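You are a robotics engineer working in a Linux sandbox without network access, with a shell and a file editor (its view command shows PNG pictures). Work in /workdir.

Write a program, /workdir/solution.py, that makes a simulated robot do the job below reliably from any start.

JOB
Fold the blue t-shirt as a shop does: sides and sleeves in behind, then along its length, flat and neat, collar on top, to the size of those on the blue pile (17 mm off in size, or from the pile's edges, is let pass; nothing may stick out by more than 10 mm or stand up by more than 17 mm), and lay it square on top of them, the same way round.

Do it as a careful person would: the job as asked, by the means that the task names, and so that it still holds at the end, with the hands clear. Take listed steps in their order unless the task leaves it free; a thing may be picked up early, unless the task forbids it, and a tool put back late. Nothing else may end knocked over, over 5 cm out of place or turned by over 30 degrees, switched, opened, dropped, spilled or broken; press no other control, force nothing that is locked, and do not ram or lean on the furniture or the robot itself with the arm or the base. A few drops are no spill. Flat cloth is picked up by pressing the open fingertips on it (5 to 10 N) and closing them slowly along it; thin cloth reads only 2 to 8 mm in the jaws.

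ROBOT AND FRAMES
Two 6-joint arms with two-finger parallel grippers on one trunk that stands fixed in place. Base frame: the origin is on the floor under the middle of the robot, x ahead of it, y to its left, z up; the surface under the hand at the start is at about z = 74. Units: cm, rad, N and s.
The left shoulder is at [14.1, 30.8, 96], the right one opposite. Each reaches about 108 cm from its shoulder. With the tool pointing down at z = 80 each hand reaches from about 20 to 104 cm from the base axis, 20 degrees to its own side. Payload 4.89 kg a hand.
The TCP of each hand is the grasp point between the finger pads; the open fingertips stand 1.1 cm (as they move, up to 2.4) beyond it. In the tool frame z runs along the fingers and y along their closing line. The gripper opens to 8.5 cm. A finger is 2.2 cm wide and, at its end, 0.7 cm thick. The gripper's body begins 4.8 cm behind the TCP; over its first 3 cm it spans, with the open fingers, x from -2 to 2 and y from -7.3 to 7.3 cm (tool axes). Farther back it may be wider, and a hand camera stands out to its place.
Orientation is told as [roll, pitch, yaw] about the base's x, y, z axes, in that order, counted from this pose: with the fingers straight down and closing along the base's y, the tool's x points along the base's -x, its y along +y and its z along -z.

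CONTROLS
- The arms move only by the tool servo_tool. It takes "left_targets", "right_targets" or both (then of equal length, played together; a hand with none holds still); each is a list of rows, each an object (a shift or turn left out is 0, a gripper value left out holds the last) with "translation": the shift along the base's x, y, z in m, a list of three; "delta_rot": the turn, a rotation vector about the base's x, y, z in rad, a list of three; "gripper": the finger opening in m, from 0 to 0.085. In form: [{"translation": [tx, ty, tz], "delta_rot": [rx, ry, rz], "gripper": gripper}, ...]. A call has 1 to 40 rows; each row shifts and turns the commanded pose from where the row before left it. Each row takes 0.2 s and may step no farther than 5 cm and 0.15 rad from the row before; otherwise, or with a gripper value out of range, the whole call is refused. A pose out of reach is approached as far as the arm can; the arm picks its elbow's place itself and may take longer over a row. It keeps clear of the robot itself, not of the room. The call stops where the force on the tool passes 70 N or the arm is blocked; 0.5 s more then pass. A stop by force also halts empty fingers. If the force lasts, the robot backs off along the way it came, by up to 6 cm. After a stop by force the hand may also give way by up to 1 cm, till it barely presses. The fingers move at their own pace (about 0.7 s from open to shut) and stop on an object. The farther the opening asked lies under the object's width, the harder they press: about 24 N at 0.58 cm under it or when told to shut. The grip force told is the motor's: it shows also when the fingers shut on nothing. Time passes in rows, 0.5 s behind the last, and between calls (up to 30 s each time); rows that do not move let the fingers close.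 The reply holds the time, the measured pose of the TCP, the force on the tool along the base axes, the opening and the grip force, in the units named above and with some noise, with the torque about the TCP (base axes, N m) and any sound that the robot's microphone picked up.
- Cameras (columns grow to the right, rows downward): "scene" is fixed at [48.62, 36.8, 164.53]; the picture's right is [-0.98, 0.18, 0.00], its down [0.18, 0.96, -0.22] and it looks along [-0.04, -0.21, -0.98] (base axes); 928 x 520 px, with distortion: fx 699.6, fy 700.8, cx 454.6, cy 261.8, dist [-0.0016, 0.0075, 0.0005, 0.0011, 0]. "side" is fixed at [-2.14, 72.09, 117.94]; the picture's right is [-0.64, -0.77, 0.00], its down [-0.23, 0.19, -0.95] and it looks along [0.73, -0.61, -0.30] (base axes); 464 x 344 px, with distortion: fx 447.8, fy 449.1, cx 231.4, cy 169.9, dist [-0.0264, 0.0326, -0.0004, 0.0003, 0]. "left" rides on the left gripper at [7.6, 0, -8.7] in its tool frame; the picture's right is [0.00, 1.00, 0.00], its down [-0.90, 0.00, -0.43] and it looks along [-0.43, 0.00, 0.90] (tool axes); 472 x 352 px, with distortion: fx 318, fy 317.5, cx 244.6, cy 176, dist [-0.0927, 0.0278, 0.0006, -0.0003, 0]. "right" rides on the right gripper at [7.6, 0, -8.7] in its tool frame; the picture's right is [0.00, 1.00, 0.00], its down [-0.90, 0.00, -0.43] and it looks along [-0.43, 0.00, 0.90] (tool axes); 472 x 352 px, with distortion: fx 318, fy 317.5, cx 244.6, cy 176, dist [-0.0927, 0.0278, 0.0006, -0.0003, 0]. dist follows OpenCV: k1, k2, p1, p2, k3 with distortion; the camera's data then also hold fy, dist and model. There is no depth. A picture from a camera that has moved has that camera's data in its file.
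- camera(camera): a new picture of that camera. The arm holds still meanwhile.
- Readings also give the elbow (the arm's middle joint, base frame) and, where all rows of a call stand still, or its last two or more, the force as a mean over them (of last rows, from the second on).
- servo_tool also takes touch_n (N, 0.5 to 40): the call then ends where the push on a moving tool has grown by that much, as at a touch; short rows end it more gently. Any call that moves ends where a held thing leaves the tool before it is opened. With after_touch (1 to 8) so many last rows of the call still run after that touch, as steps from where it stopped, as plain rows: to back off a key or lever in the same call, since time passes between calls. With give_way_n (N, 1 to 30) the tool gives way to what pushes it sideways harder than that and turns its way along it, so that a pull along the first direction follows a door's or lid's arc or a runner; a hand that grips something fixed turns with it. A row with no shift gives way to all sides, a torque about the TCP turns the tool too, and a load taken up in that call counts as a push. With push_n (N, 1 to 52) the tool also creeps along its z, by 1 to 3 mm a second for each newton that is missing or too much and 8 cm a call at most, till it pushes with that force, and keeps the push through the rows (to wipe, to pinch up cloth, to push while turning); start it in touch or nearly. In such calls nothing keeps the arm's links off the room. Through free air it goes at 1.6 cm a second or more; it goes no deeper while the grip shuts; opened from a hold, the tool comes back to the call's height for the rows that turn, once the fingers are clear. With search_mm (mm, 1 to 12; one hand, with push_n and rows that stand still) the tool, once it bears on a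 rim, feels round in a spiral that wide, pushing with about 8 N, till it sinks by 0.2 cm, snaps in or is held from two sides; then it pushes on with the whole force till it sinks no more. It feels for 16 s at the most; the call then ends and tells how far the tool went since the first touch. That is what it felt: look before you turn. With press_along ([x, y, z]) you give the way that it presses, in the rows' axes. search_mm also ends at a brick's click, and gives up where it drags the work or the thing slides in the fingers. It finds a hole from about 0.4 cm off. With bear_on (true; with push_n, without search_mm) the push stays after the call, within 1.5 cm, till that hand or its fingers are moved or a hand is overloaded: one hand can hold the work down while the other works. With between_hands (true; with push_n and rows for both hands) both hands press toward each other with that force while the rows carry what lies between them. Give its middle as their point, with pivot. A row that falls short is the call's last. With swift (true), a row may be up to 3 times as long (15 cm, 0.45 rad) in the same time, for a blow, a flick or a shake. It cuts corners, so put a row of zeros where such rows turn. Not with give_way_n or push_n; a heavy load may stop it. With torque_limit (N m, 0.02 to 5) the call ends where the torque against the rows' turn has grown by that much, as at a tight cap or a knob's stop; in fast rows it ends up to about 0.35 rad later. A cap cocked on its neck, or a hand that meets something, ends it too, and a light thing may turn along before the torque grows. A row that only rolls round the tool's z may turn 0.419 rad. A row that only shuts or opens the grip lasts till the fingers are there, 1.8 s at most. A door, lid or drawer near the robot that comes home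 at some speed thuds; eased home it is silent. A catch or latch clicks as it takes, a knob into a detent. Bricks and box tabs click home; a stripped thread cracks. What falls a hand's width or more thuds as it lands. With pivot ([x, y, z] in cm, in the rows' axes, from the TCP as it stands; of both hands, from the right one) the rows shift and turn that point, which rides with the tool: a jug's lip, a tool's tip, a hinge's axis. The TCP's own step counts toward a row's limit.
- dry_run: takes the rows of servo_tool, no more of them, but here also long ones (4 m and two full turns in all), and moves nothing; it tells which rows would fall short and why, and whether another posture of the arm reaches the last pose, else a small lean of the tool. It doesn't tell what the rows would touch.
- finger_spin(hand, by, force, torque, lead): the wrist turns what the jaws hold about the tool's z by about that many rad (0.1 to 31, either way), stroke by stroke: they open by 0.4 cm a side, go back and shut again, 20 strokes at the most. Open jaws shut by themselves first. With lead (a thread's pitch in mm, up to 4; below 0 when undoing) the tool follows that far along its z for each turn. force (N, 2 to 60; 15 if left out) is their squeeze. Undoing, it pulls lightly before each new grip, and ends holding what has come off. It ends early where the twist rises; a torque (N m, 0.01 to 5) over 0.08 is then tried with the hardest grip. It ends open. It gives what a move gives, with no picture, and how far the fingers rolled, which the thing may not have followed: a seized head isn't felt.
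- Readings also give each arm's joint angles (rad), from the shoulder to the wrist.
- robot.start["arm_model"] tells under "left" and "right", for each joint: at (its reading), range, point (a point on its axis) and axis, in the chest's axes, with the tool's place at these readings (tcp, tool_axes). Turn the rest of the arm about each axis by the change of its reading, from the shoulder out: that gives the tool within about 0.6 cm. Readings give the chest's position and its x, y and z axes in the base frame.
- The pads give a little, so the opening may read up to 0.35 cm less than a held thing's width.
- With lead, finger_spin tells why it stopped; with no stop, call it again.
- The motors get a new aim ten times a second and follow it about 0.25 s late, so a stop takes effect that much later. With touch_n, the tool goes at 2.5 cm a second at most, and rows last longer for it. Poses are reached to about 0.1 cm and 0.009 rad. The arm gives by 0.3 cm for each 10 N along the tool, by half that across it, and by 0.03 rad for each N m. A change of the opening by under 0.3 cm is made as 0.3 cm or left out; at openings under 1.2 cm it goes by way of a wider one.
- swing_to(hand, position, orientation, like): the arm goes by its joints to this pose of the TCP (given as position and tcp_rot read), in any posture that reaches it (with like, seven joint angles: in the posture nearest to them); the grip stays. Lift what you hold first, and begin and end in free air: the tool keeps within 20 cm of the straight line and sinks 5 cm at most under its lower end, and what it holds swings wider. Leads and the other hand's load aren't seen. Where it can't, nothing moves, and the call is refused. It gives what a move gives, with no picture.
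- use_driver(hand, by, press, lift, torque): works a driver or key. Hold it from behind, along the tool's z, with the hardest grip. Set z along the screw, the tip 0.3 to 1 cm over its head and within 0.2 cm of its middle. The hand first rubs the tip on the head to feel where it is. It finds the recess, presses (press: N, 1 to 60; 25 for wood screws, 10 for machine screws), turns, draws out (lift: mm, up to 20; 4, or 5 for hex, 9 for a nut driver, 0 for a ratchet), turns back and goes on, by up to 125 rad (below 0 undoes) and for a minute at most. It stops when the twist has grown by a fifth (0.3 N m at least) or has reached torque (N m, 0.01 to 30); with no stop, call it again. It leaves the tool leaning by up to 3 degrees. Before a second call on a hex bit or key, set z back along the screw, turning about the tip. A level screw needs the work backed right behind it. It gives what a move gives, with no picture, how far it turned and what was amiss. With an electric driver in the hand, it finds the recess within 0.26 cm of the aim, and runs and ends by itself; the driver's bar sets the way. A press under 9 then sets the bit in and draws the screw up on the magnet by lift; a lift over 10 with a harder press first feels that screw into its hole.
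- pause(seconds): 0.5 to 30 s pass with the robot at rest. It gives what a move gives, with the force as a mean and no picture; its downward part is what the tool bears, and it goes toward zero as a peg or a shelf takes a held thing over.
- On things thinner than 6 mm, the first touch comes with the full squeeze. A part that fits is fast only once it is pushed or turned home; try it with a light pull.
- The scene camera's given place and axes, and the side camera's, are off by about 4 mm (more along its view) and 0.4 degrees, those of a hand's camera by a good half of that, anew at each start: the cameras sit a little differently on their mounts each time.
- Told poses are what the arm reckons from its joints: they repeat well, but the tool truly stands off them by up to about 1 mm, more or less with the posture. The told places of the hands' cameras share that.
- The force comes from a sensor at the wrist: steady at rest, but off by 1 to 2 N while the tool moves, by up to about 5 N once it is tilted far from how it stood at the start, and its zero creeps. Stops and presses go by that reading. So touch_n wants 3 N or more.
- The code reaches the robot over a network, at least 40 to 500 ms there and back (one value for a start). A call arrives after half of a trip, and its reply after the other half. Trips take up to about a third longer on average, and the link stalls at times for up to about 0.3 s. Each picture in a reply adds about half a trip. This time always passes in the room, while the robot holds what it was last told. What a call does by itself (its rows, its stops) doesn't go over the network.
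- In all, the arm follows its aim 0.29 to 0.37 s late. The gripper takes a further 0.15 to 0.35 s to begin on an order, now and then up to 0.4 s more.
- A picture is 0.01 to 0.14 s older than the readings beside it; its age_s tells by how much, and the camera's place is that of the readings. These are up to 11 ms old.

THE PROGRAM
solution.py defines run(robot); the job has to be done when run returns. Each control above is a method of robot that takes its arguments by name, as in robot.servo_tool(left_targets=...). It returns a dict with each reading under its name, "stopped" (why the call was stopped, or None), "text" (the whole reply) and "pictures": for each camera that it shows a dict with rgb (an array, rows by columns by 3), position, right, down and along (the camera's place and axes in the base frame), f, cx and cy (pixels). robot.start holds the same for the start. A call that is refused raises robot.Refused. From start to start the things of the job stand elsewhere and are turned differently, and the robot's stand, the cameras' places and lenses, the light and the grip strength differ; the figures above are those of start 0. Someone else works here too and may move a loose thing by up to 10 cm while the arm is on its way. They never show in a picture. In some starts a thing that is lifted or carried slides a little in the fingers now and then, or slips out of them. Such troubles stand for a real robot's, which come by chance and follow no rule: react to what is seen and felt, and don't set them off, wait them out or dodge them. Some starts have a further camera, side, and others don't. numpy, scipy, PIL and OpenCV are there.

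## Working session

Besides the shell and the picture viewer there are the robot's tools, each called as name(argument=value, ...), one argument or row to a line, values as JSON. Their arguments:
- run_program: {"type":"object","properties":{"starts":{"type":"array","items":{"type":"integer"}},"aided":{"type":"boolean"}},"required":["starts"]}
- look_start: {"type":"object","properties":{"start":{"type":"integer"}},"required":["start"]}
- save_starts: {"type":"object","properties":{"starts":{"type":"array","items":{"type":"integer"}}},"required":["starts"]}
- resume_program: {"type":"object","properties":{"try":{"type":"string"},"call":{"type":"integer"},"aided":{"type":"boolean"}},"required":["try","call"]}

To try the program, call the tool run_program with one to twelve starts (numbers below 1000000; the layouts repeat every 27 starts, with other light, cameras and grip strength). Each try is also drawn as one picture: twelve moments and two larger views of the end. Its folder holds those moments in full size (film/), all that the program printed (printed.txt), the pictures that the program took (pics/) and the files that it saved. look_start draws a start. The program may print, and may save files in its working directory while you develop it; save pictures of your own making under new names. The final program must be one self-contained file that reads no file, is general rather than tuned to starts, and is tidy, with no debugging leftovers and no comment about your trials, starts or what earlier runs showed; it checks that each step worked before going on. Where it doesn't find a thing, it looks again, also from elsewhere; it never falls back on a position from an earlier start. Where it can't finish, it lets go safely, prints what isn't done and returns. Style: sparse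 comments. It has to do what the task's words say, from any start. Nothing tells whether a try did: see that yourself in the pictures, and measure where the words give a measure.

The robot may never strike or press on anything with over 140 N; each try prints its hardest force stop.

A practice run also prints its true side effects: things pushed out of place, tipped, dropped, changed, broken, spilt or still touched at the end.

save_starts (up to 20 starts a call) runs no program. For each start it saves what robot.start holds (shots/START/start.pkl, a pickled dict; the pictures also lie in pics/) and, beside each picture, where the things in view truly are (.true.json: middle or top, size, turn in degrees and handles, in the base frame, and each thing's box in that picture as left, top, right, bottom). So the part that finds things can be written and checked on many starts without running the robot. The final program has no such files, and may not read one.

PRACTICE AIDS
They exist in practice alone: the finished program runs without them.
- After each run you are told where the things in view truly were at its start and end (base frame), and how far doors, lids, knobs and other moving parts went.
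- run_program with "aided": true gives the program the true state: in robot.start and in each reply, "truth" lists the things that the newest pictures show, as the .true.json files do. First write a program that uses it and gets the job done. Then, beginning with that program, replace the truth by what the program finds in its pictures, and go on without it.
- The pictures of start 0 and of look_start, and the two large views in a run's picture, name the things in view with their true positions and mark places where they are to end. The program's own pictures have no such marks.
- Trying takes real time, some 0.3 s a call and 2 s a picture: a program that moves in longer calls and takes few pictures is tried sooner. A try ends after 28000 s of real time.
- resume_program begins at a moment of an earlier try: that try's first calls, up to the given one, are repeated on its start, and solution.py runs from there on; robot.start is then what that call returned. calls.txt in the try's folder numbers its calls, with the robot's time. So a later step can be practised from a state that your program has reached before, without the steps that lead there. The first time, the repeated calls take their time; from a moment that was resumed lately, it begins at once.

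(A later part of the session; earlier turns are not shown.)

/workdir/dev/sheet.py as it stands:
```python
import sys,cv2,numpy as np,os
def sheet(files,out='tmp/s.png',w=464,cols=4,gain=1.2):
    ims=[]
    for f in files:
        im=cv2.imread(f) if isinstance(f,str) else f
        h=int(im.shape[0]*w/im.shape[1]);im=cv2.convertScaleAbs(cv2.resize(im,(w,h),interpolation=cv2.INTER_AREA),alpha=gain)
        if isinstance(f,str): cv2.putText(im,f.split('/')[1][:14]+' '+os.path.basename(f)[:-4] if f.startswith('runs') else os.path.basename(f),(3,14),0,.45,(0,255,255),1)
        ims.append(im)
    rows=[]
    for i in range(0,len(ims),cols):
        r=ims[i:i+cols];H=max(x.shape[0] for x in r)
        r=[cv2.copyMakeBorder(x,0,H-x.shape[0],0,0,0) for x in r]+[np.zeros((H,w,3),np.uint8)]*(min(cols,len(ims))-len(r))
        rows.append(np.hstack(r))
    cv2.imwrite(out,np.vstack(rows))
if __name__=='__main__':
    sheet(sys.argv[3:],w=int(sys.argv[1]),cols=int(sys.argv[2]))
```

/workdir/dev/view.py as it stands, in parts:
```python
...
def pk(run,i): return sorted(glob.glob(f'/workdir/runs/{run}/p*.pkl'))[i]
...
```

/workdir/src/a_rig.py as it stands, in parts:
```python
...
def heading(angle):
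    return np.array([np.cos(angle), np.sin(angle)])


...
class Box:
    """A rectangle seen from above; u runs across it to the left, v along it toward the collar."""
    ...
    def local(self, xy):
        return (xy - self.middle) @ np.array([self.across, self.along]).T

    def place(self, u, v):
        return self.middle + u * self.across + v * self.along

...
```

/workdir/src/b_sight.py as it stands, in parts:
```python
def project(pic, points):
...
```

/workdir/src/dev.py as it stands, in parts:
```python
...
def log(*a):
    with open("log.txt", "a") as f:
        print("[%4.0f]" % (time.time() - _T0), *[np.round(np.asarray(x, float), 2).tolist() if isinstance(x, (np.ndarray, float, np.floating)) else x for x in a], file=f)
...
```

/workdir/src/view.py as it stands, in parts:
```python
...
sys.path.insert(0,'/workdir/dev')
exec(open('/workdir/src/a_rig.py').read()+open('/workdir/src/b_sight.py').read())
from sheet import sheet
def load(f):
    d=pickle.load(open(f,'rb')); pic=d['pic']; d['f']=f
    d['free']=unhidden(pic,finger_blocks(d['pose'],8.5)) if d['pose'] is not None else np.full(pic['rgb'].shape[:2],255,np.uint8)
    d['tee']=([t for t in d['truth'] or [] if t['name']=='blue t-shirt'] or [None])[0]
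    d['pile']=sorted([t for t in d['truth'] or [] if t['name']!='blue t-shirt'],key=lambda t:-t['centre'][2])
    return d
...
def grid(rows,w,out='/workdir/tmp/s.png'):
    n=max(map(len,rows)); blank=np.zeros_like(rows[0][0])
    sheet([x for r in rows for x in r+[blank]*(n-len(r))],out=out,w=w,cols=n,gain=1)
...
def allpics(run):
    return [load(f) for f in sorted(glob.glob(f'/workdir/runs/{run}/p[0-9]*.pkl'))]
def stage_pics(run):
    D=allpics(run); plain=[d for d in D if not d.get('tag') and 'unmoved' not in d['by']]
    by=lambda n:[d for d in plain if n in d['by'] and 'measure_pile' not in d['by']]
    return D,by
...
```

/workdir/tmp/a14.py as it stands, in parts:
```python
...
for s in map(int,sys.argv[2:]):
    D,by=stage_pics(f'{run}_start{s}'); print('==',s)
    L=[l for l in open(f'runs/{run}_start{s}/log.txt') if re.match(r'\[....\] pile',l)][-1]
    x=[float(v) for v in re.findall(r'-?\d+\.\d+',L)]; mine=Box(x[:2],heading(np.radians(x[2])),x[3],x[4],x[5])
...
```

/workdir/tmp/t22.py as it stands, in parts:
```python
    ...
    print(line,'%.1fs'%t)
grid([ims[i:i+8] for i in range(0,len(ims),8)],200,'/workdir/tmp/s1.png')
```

```bash
cd /workdir; cat > tmp/a15.py <<'E'
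import sys,re; sys.path.insert(0,'/workdir/src')
from view import *
np.set_printoptions(precision=2,suppress=True,linewidth=220)
num=lambda l:[float(v) for v in re.findall(r'-?\d+\.?\d*(?:e-?\d+)?',l[7:])]
def corners(d,box):
    q=box.local(np.array(d['tee']['corners'])[:,:2])
    return np.array([q[(q@s).argmax()] for s in ((1,1),(-1,1),(1,-1),(-1,-1))])
def pts(d):
    t=d['tee']; return np.array(t['own_corners']+[t['neck'],t['centre']])[:,:2]
rows=[]
for run in sys.argv[1:]:
  for folder in sorted(glob.glob(f'runs/{run}_start*')):
    L=open(folder+'/log.txt').read().split('\n')
    on=[i for i,l in enumerate(L) if 'on pile' in l]
    if not on: continue
    D,by=stage_pics(folder[5:])
    M=by('misfit') or by('overhang')
    off=num([l for l in L[:on[0]] if 'off stage' in l][-1]); pk=num([l for l in L[:on[0]] if 'package' in l][-1]); o=num(L[on[0]])
    held=[float(re.search(r"\], ([\d.]+), \[",l).group(1)) for l in L[on[0]-8:on[0]] if "('l'" in l]; held=[h for h in held if h<2.5]
    P=[d for d in D if 'measure_pile' in d['by'] and d['f']<M[0]['f']][-1]; t=P['pile'][0]
    box=Box(t['centre'][:2],heading(np.radians(t['yaw']+90)))
    F=[d for d in by('folded') if d['f']<M[0]['f']][-1]
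    if not M[0]['tee']: continue
    c0,c1=corners(F,box),corners(M[0],box)
    ang=lambda c:np.degrees(np.arctan2(-(c[2,1]-c[3,1]),c[2,0]-c[3,0]))
    top=[p for p in M[0]['pile'] if p['centre'][2]>78.5]; sh=box.local(np.array(top[0]['centre'][:2]))[0] if top else np.nan
    cc=box.local(np.array(M[0]['tee']['centre'][:2]))
    a,b=pts(F),pts(M[0]); a=a-a.mean(0); b=b-b.mean(0)
    print(folder[5:],'L%2d'%(int(folder.split('start')[1])%27),'off u %5.2f v %5.2f turn %4.1f reach %.1f'%(off[0],off[1],np.degrees(off[2]),off[3]),'pk %.1f x %.1f'%(pk[3],pk[4]),'held',held[:3],'| fold ang %4.1f -> %4.1f'%(ang(c0),ang(c1)),'mine %4.1f'%o[2],'c',cc,'pile %.1f'%sh, 'rel %.1f'%(cc[0]-sh))
E
python3 tmp/a15.py 021 022
```

```text
021_start135 L 0 off u -0.32 v  0.04 turn  0.0 reach 26.0 pk 17.6 x 22.3 held [0.8, 0.76] | fold ang -4.3 -> -0.9 mine  0.6 c [ 0.49 -1.06] pile 0.2 rel 0.3
021_start137 L 2 off u -0.10 v -0.39 turn -0.6 reach 26.8 pk 18.4 x 21.7 held [0.84, 0.84] | fold ang -2.4 ->  0.3 mine -2.0 c [-0.12 -0.82] pile 0.7 rel -0.8
021_start142 L 7 off u -0.05 v -0.12 turn -0.6 reach 26.1 pk 18.0 x 22.6 held [1.16, 1.01] | fold ang -0.5 ->  3.4 mine  2.2 c [ 0.82 -0.89] pile 0.6 rel 0.2
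021_start147 L12 off u -0.11 v  0.13 turn -0.6 reach 26.2 pk 18.2 x 22.9 held [0.84, 0.73] | fold ang -2.5 -> -1.6 mine -0.4 c [ 0.07 -0.89] pile 0.7 rel -0.6
021_start149 L14 off u  0.08 v -0.23 turn -0.0 reach 25.9 pk 17.5 x 22.7 held [0.72, 0.68] | fold ang -1.8 ->  0.4 mine  3.3 c [-0.   -0.45] pile 0.7 rel -0.7
021_start157 L22 off u -0.12 v  0.15 turn -1.1 reach 26.1 pk 18.0 x 22.8 held [0.76, 0.64] | fold ang -1.7 -> -3.4 mine -2.0 c [ 0.06 -1.3 ] pile 0.8 rel -0.7
021_start159 L24 off u -0.27 v  0.13 turn -1.1 reach 25.8 pk 17.3 x 22.4 held [0.68, 0.65] | fold ang -1.9 -> -2.3 mine -0.8 c [ 0.56 -1.22] pile 0.6 rel -0.0
022_start163 L 1 off u -0.39 v -0.08 turn -1.1 reach 26.0 pk 17.8 x 23.0 held [0.88, 0.83] | fold ang -0.9 ->  3.0 mine  3.2 c [-0.11 -0.6 ] pile 0.3 rel -0.4
022_start164 L 2 off u -0.31 v -0.23 turn -1.1 reach 25.7 pk 17.3 x 22.4 held [0.87, 0.84] | fold ang -0.4 ->  1.6 mine  0.2 c [ 0.71 -1.03] pile 0.4 rel 0.3
022_start166 L 4 off u  0.07 v -0.32 turn -0.6 reach 26.1 pk 18.1 x 22.4 held [0.92, 0.8] | fold ang  0.3 -> -5.9 mine -5.4 c [ 0.15 -1.41] pile 0.5 rel -0.3
022_start167 L 5 off u  0.12 v -0.27 turn -1.1 reach 26.2 pk 18.1 x 23.4 held [0.88, 0.83] | fold ang -1.0 ->  0.1 mine -0.8 c [-0.29 -1.04] pile 1.0 rel -1.3
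022_start168 L 6 off u  0.05 v  0.08 turn -0.6 reach 26.5 pk 18.8 x 23.2 held [0.76, 0.72] | fold ang -3.3 ->  0.6 mine  1.5 c [-0.28 -0.86] pile 1.0 rel -1.3
022_start170 L 8 off u -0.25 v  0.13 turn -1.7 reach 25.8 pk 17.4 x 22.4 held [0.67, 0.67] | fold ang -2.6 ->  0.9 mine  2.2 c [ 0.  -0.6] pile 0.3 rel -0.3
022_start171 L 9 off u -0.11 v -0.01 turn -1.1 reach 25.9 pk 17.8 x 22.6 held [0.72, 0.67] | fold ang -0.4 ->  2.0 mine  3.6 c [ 0.17 -0.41] pile 0.5 rel -0.3
022_start172 L10 off u -0.48 v  0.07 turn -0.6 reach 25.9 pk 17.6 x 22.9 held [0.99, 0.92] | fold ang -3.4 -> -4.2 mine -1.2 c [ 0.42 -0.99] pile 0.9 rel -0.5
022_start175 L13 off u -0.23 v  0.05 turn -0.6 reach 25.9 pk 17.6 x 22.9 held [0.59, 0.56] | fold ang  0.7 -> -0.9 mine -1.1 c [ 0.25 -1.59] pile 1.2 rel -1.0
022_start177 L15 off u -0.17 v  0.10 turn -0.6 reach 26.4 pk 18.6 x 23.2 held [0.72, 0.68] | fold ang -3.1 ->  0.0 mine  0.6 c [ 0.47 -1.26] pile 0.5 rel -0.0
022_start183 L21 off u  0.10 v -0.15 turn  0.0 reach 26.1 pk 17.9 x 21.5 held [0.87, 0.81] | fold ang -5.0 -> -5.7 mine -5.4 c [ 0.83 -1.61] pile 0.2 rel 0.6
022_start188 L26 off u -0.11 v -0.08 turn -0.0 reach 26.3 pk 18.4 x 23.1 held [0.84, 0.76] | fold ang -4.5 -> -4.2 mine -0.8 c [ 1.18 -1.05] pile 0.2 rel 1.0
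```

```bash
cd /workdir; cat > tmp/a16.py <<'E'
import sys,re; sys.path.insert(0,'/workdir/src')
from view import *
G={}; exec(open('/workdir/src/a_rig.py').read()+open('/workdir/src/b_sight.py').read(),G)
num=lambda l:[float(v) for v in re.findall(r'-?\d+\.?\d*(?:e-?\d+)?',l[7:])]
run=sys.argv[1]; ims=[]
for s in map(int,sys.argv[2:]):
    D,by=stage_pics(f'{run}_start{s}')
    x=num([l for l in open(f'runs/{run}_start{s}/log.txt') if re.match(r'\[....\] pile',l)][-1]); box=Box(x[:2],heading(np.radians(x[2])),x[3],x[4],x[5])
    V=[d for d in D if d.get('tag')=='check']; groups=[[V[0]]]
    for d in V[1:]:
        if int(d['f'][-7:-4])-int(groups[-1][-1]['f'][-7:-4])>3: groups.append([])
        groups[-1].append(d)
    for g in groups[:int(os.environ.get('N',1))]:
        xy,z=G['relief']([(d['pic'],d['free']) for d in g],box)
        q=box.local(xy); im=np.zeros((100,84)); i=np.round((12.5-q[:,1])*4).astype(int); j=np.round((10.5-q[:,0])*4).astype(int); im[i,j]=z-np.median(z)+1.5
        v=cv2.resize(cv2.applyColorMap(np.uint8(np.clip(im/3,0,1)*255),cv2.COLORMAP_TURBO),(252,300),interpolation=cv2.INTER_NEAREST)
        cv2.putText(v,'%d +%.1f med %.1f T %.1f'%(s,z.max()-np.median(z),np.median(z)-80.2,g[0]['tee']['top_z']-80.2 if g[0]['tee'] else 0),(3,14),0,.5,(255,255,255),1); ims.append(v)
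grid([ims[k:k+6] for k in range(0,len(ims),6)],252,'/workdir/tmp/s1.png')
E
N=2 python3 tmp/a16.py 022 163 164 166 167 168 170 171 172 175 177 183 188
```

```text
(no output)
```

View /workdir/tmp/s1.png

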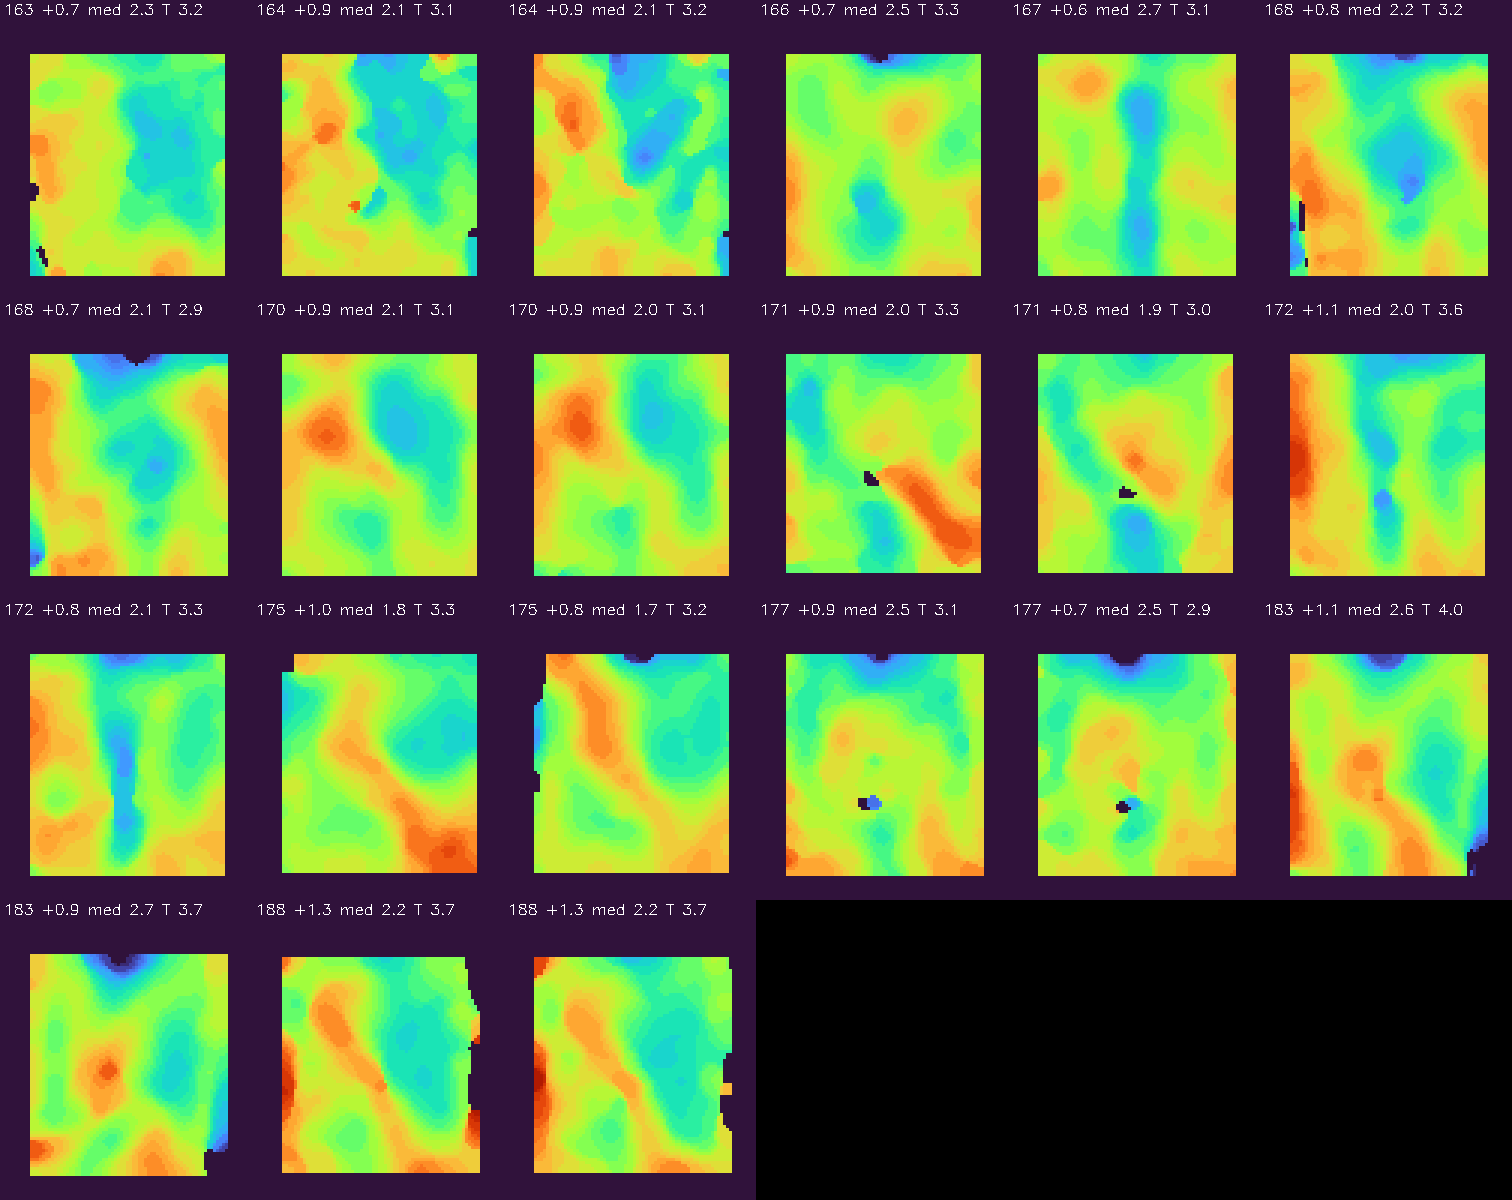

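```bash
cd /workdir; cat > tmp/t25.py <<'E'
import sys,re; sys.path.insert(0,'/workdir/src')
from view import *
np.set_printoptions(precision=1,suppress=True,linewidth=220)
num=lambda l:[float(v) for v in re.findall(r'-?\d+\.?\d*(?:e-?\d+)?',l[7:])]
def rel(views, box, cell=0.25):
    u, v = np.meshgrid(np.arange(-.5, box.width+.6, cell), np.arange(-.5, box.length+.5, cell))
    u-=box.width/2; v-=box.length/2
    xy = box.place(u[..., None], v[..., None])
    grains = []
    for pic, free in views:
        grey = np.log(pic["rgb"].astype(np.float32).sum(2) + 10)
        grain = cv2.GaussianBlur(grey, (0, 0), 0.8) - cv2.GaussianBlur(grey, (0, 0), 3.5)
        grains.append(grain * (free > 0) / np.sqrt(cv2.GaussianBlur(grain ** 2, (0, 0), 2.5) + 1e-5))
    levels, scores = box.top + np.arange(-1, 6.5, 0.1), []
    for z in levels:
        points = np.dstack([xy, np.full(u.shape, z)])
        seen = np.array([cv2.remap(grain, project(pic, points).astype(np.float32), None, cv2.INTER_LINEAR)
                         for (pic, _), grain in zip(views, grains)])
        joint, single = (cv2.GaussianBlur(x, (0, 0), 0.6 / cell) for x in (seen.sum(0) ** 2, (seen ** 2).sum(0)))
        scores.append((joint - single) / ((len(views) - 1) * single + 1e-3))
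    return u,v,np.max(scores,0),levels[np.argmax(scores, 0)]-box.top
out=[]
for run in ('021','022'):
  for folder in sorted(glob.glob(f'runs/{run}_start*')):
    D=allpics(folder[5:]); V=[d for d in D if d.get('tag') in('check','smooth')]
    if not V: continue
    x=num([l for l in open(folder+'/log.txt') if re.match(r'\[....\] pile',l)][-1]); box=Box(x[:2],heading(np.radians(x[2])),x[3],x[4],x[5])
    groups=[[V[0]]]
    for d in V[1:]:
        if int(d['f'][-7:-4])-int(groups[-1][-1]['f'][-7:-4])>3: groups.append([])
        groups[-1].append(d)
    for g in groups:
        if g[0]['tee'] and len(g)>2: out.append((folder[-3:],g[0]['tee']['top_z']-80.2,*rel([(d['pic'],d['free']) for d in g],box)))
pickle.dump(out,open('tmp/rel.pkl','wb'))
E
python3 tmp/t25.py; cat > tmp/t26.py <<'E'
import pickle,numpy as np,itertools
from scipy import ndimage as ndi
O=pickle.load(open('/workdir/tmp/rel.pkl','rb')); T=np.array([o[1] for o in O]); print(len(O))
for mu,top,thr,er in itertools.product((8.2,9.1),(8.2,10),(.5,.7),(0,2,3)):
    H=[]
    for n,t,u,v,sc,z in O:
        g=(abs(u)<mu)&(v>-10.2)&(v<top); s=sc>=thr*np.median(sc[g]); z=ndi.median_filter(z,5)
        if er: s=ndi.binary_erosion(s,iterations=er,border_value=1)
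        H.append(z[g&s].max()-np.median(z[g&s]))
    e=T-np.array(H); print(mu,top,thr,er,'off %.2f sd %.2f min %.1f max %.1f'%(np.median(e),e.std(),e.min(),e.max()))
E
python3 tmp/t26.py
```

```text
49
8.2 8.2 0.5 0 off 2.50 sd 0.21 min 2.1 max 3.1
8.2 8.2 0.5 2 off 2.50 sd 0.22 min 2.1 max 3.1
8.2 8.2 0.5 3 off 2.50 sd 0.22 min 2.1 max 3.0
8.2 8.2 0.7 0 off 2.50 sd 0.21 min 2.1 max 3.0
8.2 8.2 0.7 2 off 2.50 sd 0.20 min 2.1 max 3.0
8.2 8.2 0.7 3 off 2.50 sd 0.21 min 2.1 max 3.0
8.2 10 0.5 0 off 2.50 sd 0.21 min 2.1 max 3.0
8.2 10 0.5 2 off 2.50 sd 0.21 min 2.1 max 3.0
8.2 10 0.5 3 off 2.50 sd 0.21 min 2.1 max 3.0
8.2 10 0.7 0 off 2.50 sd 0.20 min 2.1 max 3.0
8.2 10 0.7 2 off 2.50 sd 0.20 min 2.1 max 3.0
8.2 10 0.7 3 off 2.50 sd 0.20 min 2.1 max 2.9
9.1 8.2 0.5 0 off 2.50 sd 0.22 min 2.1 max 3.1
9.1 8.2 0.5 2 off 2.50 sd 0.23 min 2.1 max 3.1
9.1 8.2 0.5 3 off 2.50 sd 0.22 min 2.1 max 3.0
9.1 8.2 0.7 0 off 2.50 sd 0.21 min 2.1 max 3.0
9.1 8.2 0.7 2 off 2.50 sd 0.20 min 2.1 max 3.0
9.1 8.2 0.7 3 off 2.50 sd 0.21 min 2.1 max 3.0
9.1 10 0.5 0 off 2.40 sd 0.21 min 2.0 max 3.0
9.1 10 0.5 2 off 2.40 sd 0.21 min 2.0 max 3.0
9.1 10 0.5 3 off 2.40 sd 0.21 min 2.0 max 3.0
9.1 10 0.7 0 off 2.40 sd 0.20 min 2.1 max 3.0
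9.1 10 0.7 2 off 2.40 sd 0.20 min 2.1 max 3.0
9.1 10 0.7 3 off 2.50 sd 0.20 min 2.1 max 3.0
```

```bash
cd /workdir; for s in 163 164 166 167 168 170 171 172 175 177 183 188; do echo "== $s"; grep -v "^\[....\] #" runs/022_start$s/log.txt | grep -E "flat\?" | tail -1 | cut -c1-170;  grep -v "^\[....\] #" runs/022_start$s/log.txt | grep -E "\] beyond|crease|kept|strip" | cut -c8-170 | tr '\n' '|'; echo; done; cat tmp/a9.py; python3 tmp/a9.py 022 163 164 166 167 168 170 171 172 175 177 183 188
```

```text
== 163
[1105] flat? [-0.01, 0.39, 0.19, 0.19, -0.01, -0.01, -0.01] 43.23 [0.94, 0.98, 1.01, 1.01, 0.99, 0.96] [25.03, 23.98] 1476.08
beyond 1 [7.5, 15.77] [2.0, 32.1]|kept [0.11, 0.1, 0.47]|beyond 1 [-0.81, -0.54] [2.0, 32.1]|first crease 0.03 -0.81|beyond -1 [7.3, 15.26] [2.0, 32.1]|kept [0.17, 0.37, 0.21]|beyond -1 [0.73, 0.09] [2.0, 32.1]|strip [67.38, 0.32] 1.02 17.61 43.24|
== 164
[ 849] flat? [-0.02, -0.02, -0.22, -0.02, -0.02, -0.02, 0.18] 43.21 [0.91, 0.95, 0.98, 1.01, 0.97, 0.94] [22.93, 20.46] 1403.32
beyond 1 [7.62, 14.08] [2.0, 33.1]|kept [-0.06, -0.06, 0.46]|beyond 1 [-0.32, -0.25] [2.0, 33.1]|first crease 0.02 -0.36|beyond -1 [7.69, 11.96] [2.0, 32.6]|kept [-0.2, 0.42, 0.01]|beyond -1 [0.06, -0.67] [2.0, 32.6]|strip [78.89, 0.25] 3.78 16.46 43.36|
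== 166
[1217] flat? [0.37, 0.57, 0.57, 0.17, -0.04, -0.04, 0.36] 43.52 [0.92, 0.98, 1.01, 1.03, 1.0, 0.95] [18.19, 24.01] 1397.96
beyond 1 [7.53, 9.72] [2.0, 34.6]|kept [-0.05, 0.15, 0.27]|beyond 1 [-0.62, -0.02] [2.0, 34.6]|first crease 0.02 -0.23|beyond -1 [7.62, 15.71] [2.0, 30.6]|kept [0.23, 0.83, 0.01]|beyond -1 [0.18, -0.15] [2.0, 30.6]|strip [68.58, 0.1] 3.76 17.06 43.57|
== 167
[1149] flat? [-0.0, 0.4, 0.2, 0.2, -0.0, -0.0, 0.2] 43.71 [0.93, 0.98, 1.01, 1.02, 0.98, 0.94] [20.39, 17.2] 1374.48
beyond 1 [7.52, 10.9] [2.0, 33.6]|kept [0.07, -0.13, 0.27]|beyond 1 [-0.95, -1.56] [2.0, 33.6]|first crease -0.02 -0.34|beyond -1 [7.74, 8.03] [2.0, 34.6]|kept [0.52, 0.92, 0.01]|beyond -1 [0.42, 0.11] [2.0, 34.6]|strip [65.01, -0.85] -0.52 17.8 43.6|
== 168
[ 707] flat? [0.39, 0.19, 0.19, 0.19, -0.01, -0.21, -0.01] 43.5 [0.93, 0.97, 1.02, 1.02, 0.99, 0.95] [22.94, 23.67] 1456.36
beyond 1 [7.26, 14.26] [2.0, 33.6]|kept [0.54, -0.06, 0.16]|beyond 1 [-2.48, -0.48] [2.0, 33.6]|first crease 0.07 -2.09|beyond -1 [6.63, 15.0] [2.0, 31.1]|kept [0.31, 0.68, 0.06]|beyond -1 [0.1, 0.47] [2.0, 31.1]|strip [65.91, -6.38] 4.26 17.67 43.33|
== 170
[ 942] flat? [0.59, 0.79, 0.39, 0.39, 0.19, -0.21, -0.21] 42.73 [0.92, 0.96, 1.0, 1.0, 0.98, 0.94] [25.09, 23.33] 1445.44
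beyond 1 [7.17, 15.84] [2.0, 31.6]|kept [-0.06, 0.14, 0.53]|beyond 1 [-1.17, -0.5] [2.0, 31.6]|first crease 0.03 -0.93|beyond -1 [6.97, 15.04] [2.0, 31.6]|kept [0.53, 0.93, 0.01]|beyond -1 [0.23, -0.12] [2.0, 31.6]|strip [59.98, -0.26] 3.3 17.45 43.65|
== 171
[ 691] flat? [0.12, -0.07, 0.12, 0.35, 0.32, 0.52, 0.72] 42.28 [0.9, 0.94, 0.99, 1.0, 0.97, 0.92] [23.6, 23.67] 1410.48
beyond 1 [7.48, 14.53] [2.0, 32.1]|kept [-0.31, -0.49, 0.87]|beyond 1 [-0.84, -0.98] [2.0, 32.1]|first crease 0.0 -0.59|beyond -1 [7.14, 14.13] [2.0, 31.1]|kept [0.27, 0.68, -0.2]|beyond -1 [0.26, -0.15] [2.0, 31.1]|strip [51.8, 1.72] 4.34 17.36 43.03|
== 172
[1100] flat? [0.39, -0.01, -0.21, -0.01, -0.01, -0.41, -0.21] 42.83 [0.93, 0.97, 1.01, 1.0, 0.96, 0.93] [18.17, 20.39] 1361.8
beyond 1 [7.38, 9.27] [2.0, 34.6]|kept [0.08, -0.12, 0.48]|beyond 1 [-0.9, -0.41] [2.0, 34.6]|first crease 0.03 -0.79|beyond -1 [7.21, 11.34] [2.0, 31.1]|kept [0.44, 1.04, -0.18]|beyond -1 [0.17, -0.32] [2.0, 31.1]|strip [59.82, 0.07] 3.63 17.44 43.78|
== 175
[ 776] flat? [0.99, 0.79, 0.59, 0.79, 0.79, 0.19, 0.39] 42.59 [0.9, 0.95, 0.99, 1.0, 0.97, 0.93] [24.45, 23.55] 1420.56
beyond 1 [7.02, 15.38] [2.0, 31.6]|kept [-0.42, -0.02, 0.41]|beyond 1 [-1.16, -0.2] [2.0, 31.6]|first crease 0.04 -0.62|beyond -1 [6.64, 15.56] [2.0, 31.1]|kept [0.35, 0.95, 0.01]|beyond -1 [0.48, -0.4] [2.0, 31.1]|strip [73.91, -6.87] 2.64 17.43 43.06|
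== 177
[ 699] flat? [0.37, 0.37, 0.37, 0.17, 0.18, -0.03, 0.17] 42.66 [0.92, 0.96, 0.96, 1.0, 0.98, 0.95] [22.01, 23.68] 1429.4
beyond 1 [7.36, 12.66] [2.0, 33.1]|kept [0.19, -0.01, 0.48]|beyond 1 [-0.84, -0.34] [2.0, 33.1]|first crease 0.03 -0.82|beyond -1 [7.32, 15.34] [2.0, 31.6]|kept [0.46, 1.05, -0.01]|beyond -1 [0.43, -0.34] [2.0, 31.6]|strip [66.33, -16.54] 4.05 17.46 43.66|
== 183
[2418] flat? [0.97, 0.77, 0.57, 0.77, 0.57, 0.57, 0.37] 43.24 [0.92, 0.97, 0.99, 1.0, 0.98, 0.93] [21.24, 24.09] 1404.52
beyond 1 [7.15, 12.05] [2.0, 31.6]|kept [0.09, 0.09, 0.21]|beyond 1 [-0.75, -0.46] [2.0, 31.6]|first crease 0.03 -0.57|beyond -1 [7.28, 15.76] [2.0, 29.6]|kept [0.63, 1.2, 0.01]|beyond -1 [-0.15, -0.87] [2.0, 29.6]|strip [66.61, -1.5] 4.08 17.06 44.09|
== 188
[ 739] flat? [1.38, 0.78, 0.18, 0.18, -0.02, -0.02, 0.18] 42.6 [0.91, 0.94, 0.99, 0.98, 0.96, 0.92] [21.77, 22.65] 1368.84
beyond 1 [6.95, 13.13] [2.0, 33.6]|kept [0.13, -0.07, 0.26]|beyond 1 [-0.78, -0.0] [2.0, 33.6]|first crease 0.03 -0.47|beyond -1 [7.03, 14.49] [2.0, 31.1]|kept [0.44, 0.64, 0.0]|beyond -1 [0.19, 0.25] [2.0, 31.1]|strip [68.76, 1.35] -0.19 17.6 43.01|
import sys; sys.path.insert(0,'/workdir/src')
from view import *
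run=sys.argv[1]; S=list(map(int,sys.argv[2:])); rows=[]; w=300
for s in S:
    D,by=stage_pics(f'{run}_start{s}'); z=np.zeros((w,w,3),np.uint8)
    F=by('fold_side'); first=int(F[0]['f'][-7:-4]); pre=[d for d in by('spread') if int(d['f'][-7:-4])<first][-1]
    F=[d for d in F if not any(int(x['f'][-7:-4])>first and int(x['f'][-7:-4])<int(d['f'][-7:-4]) for x in by('spread'))]
    P=by('folded')
    rows.append([draw(pre,27,w=w),draw(F[0],25,w=w,marks=False),draw(F[-1],23,w=w,marks=False),heat_of(relief_of(D,'fold_sides',0),w),draw(P[0],15,75.5,w=w,marks=False) if P else z,heat_of(relief_of(D,'line_up',0),w)])
for k in range(0,len(rows),5): grid(rows[k:k+5],w,f'/workdir/tmp/s{k//5+1}.png')
```

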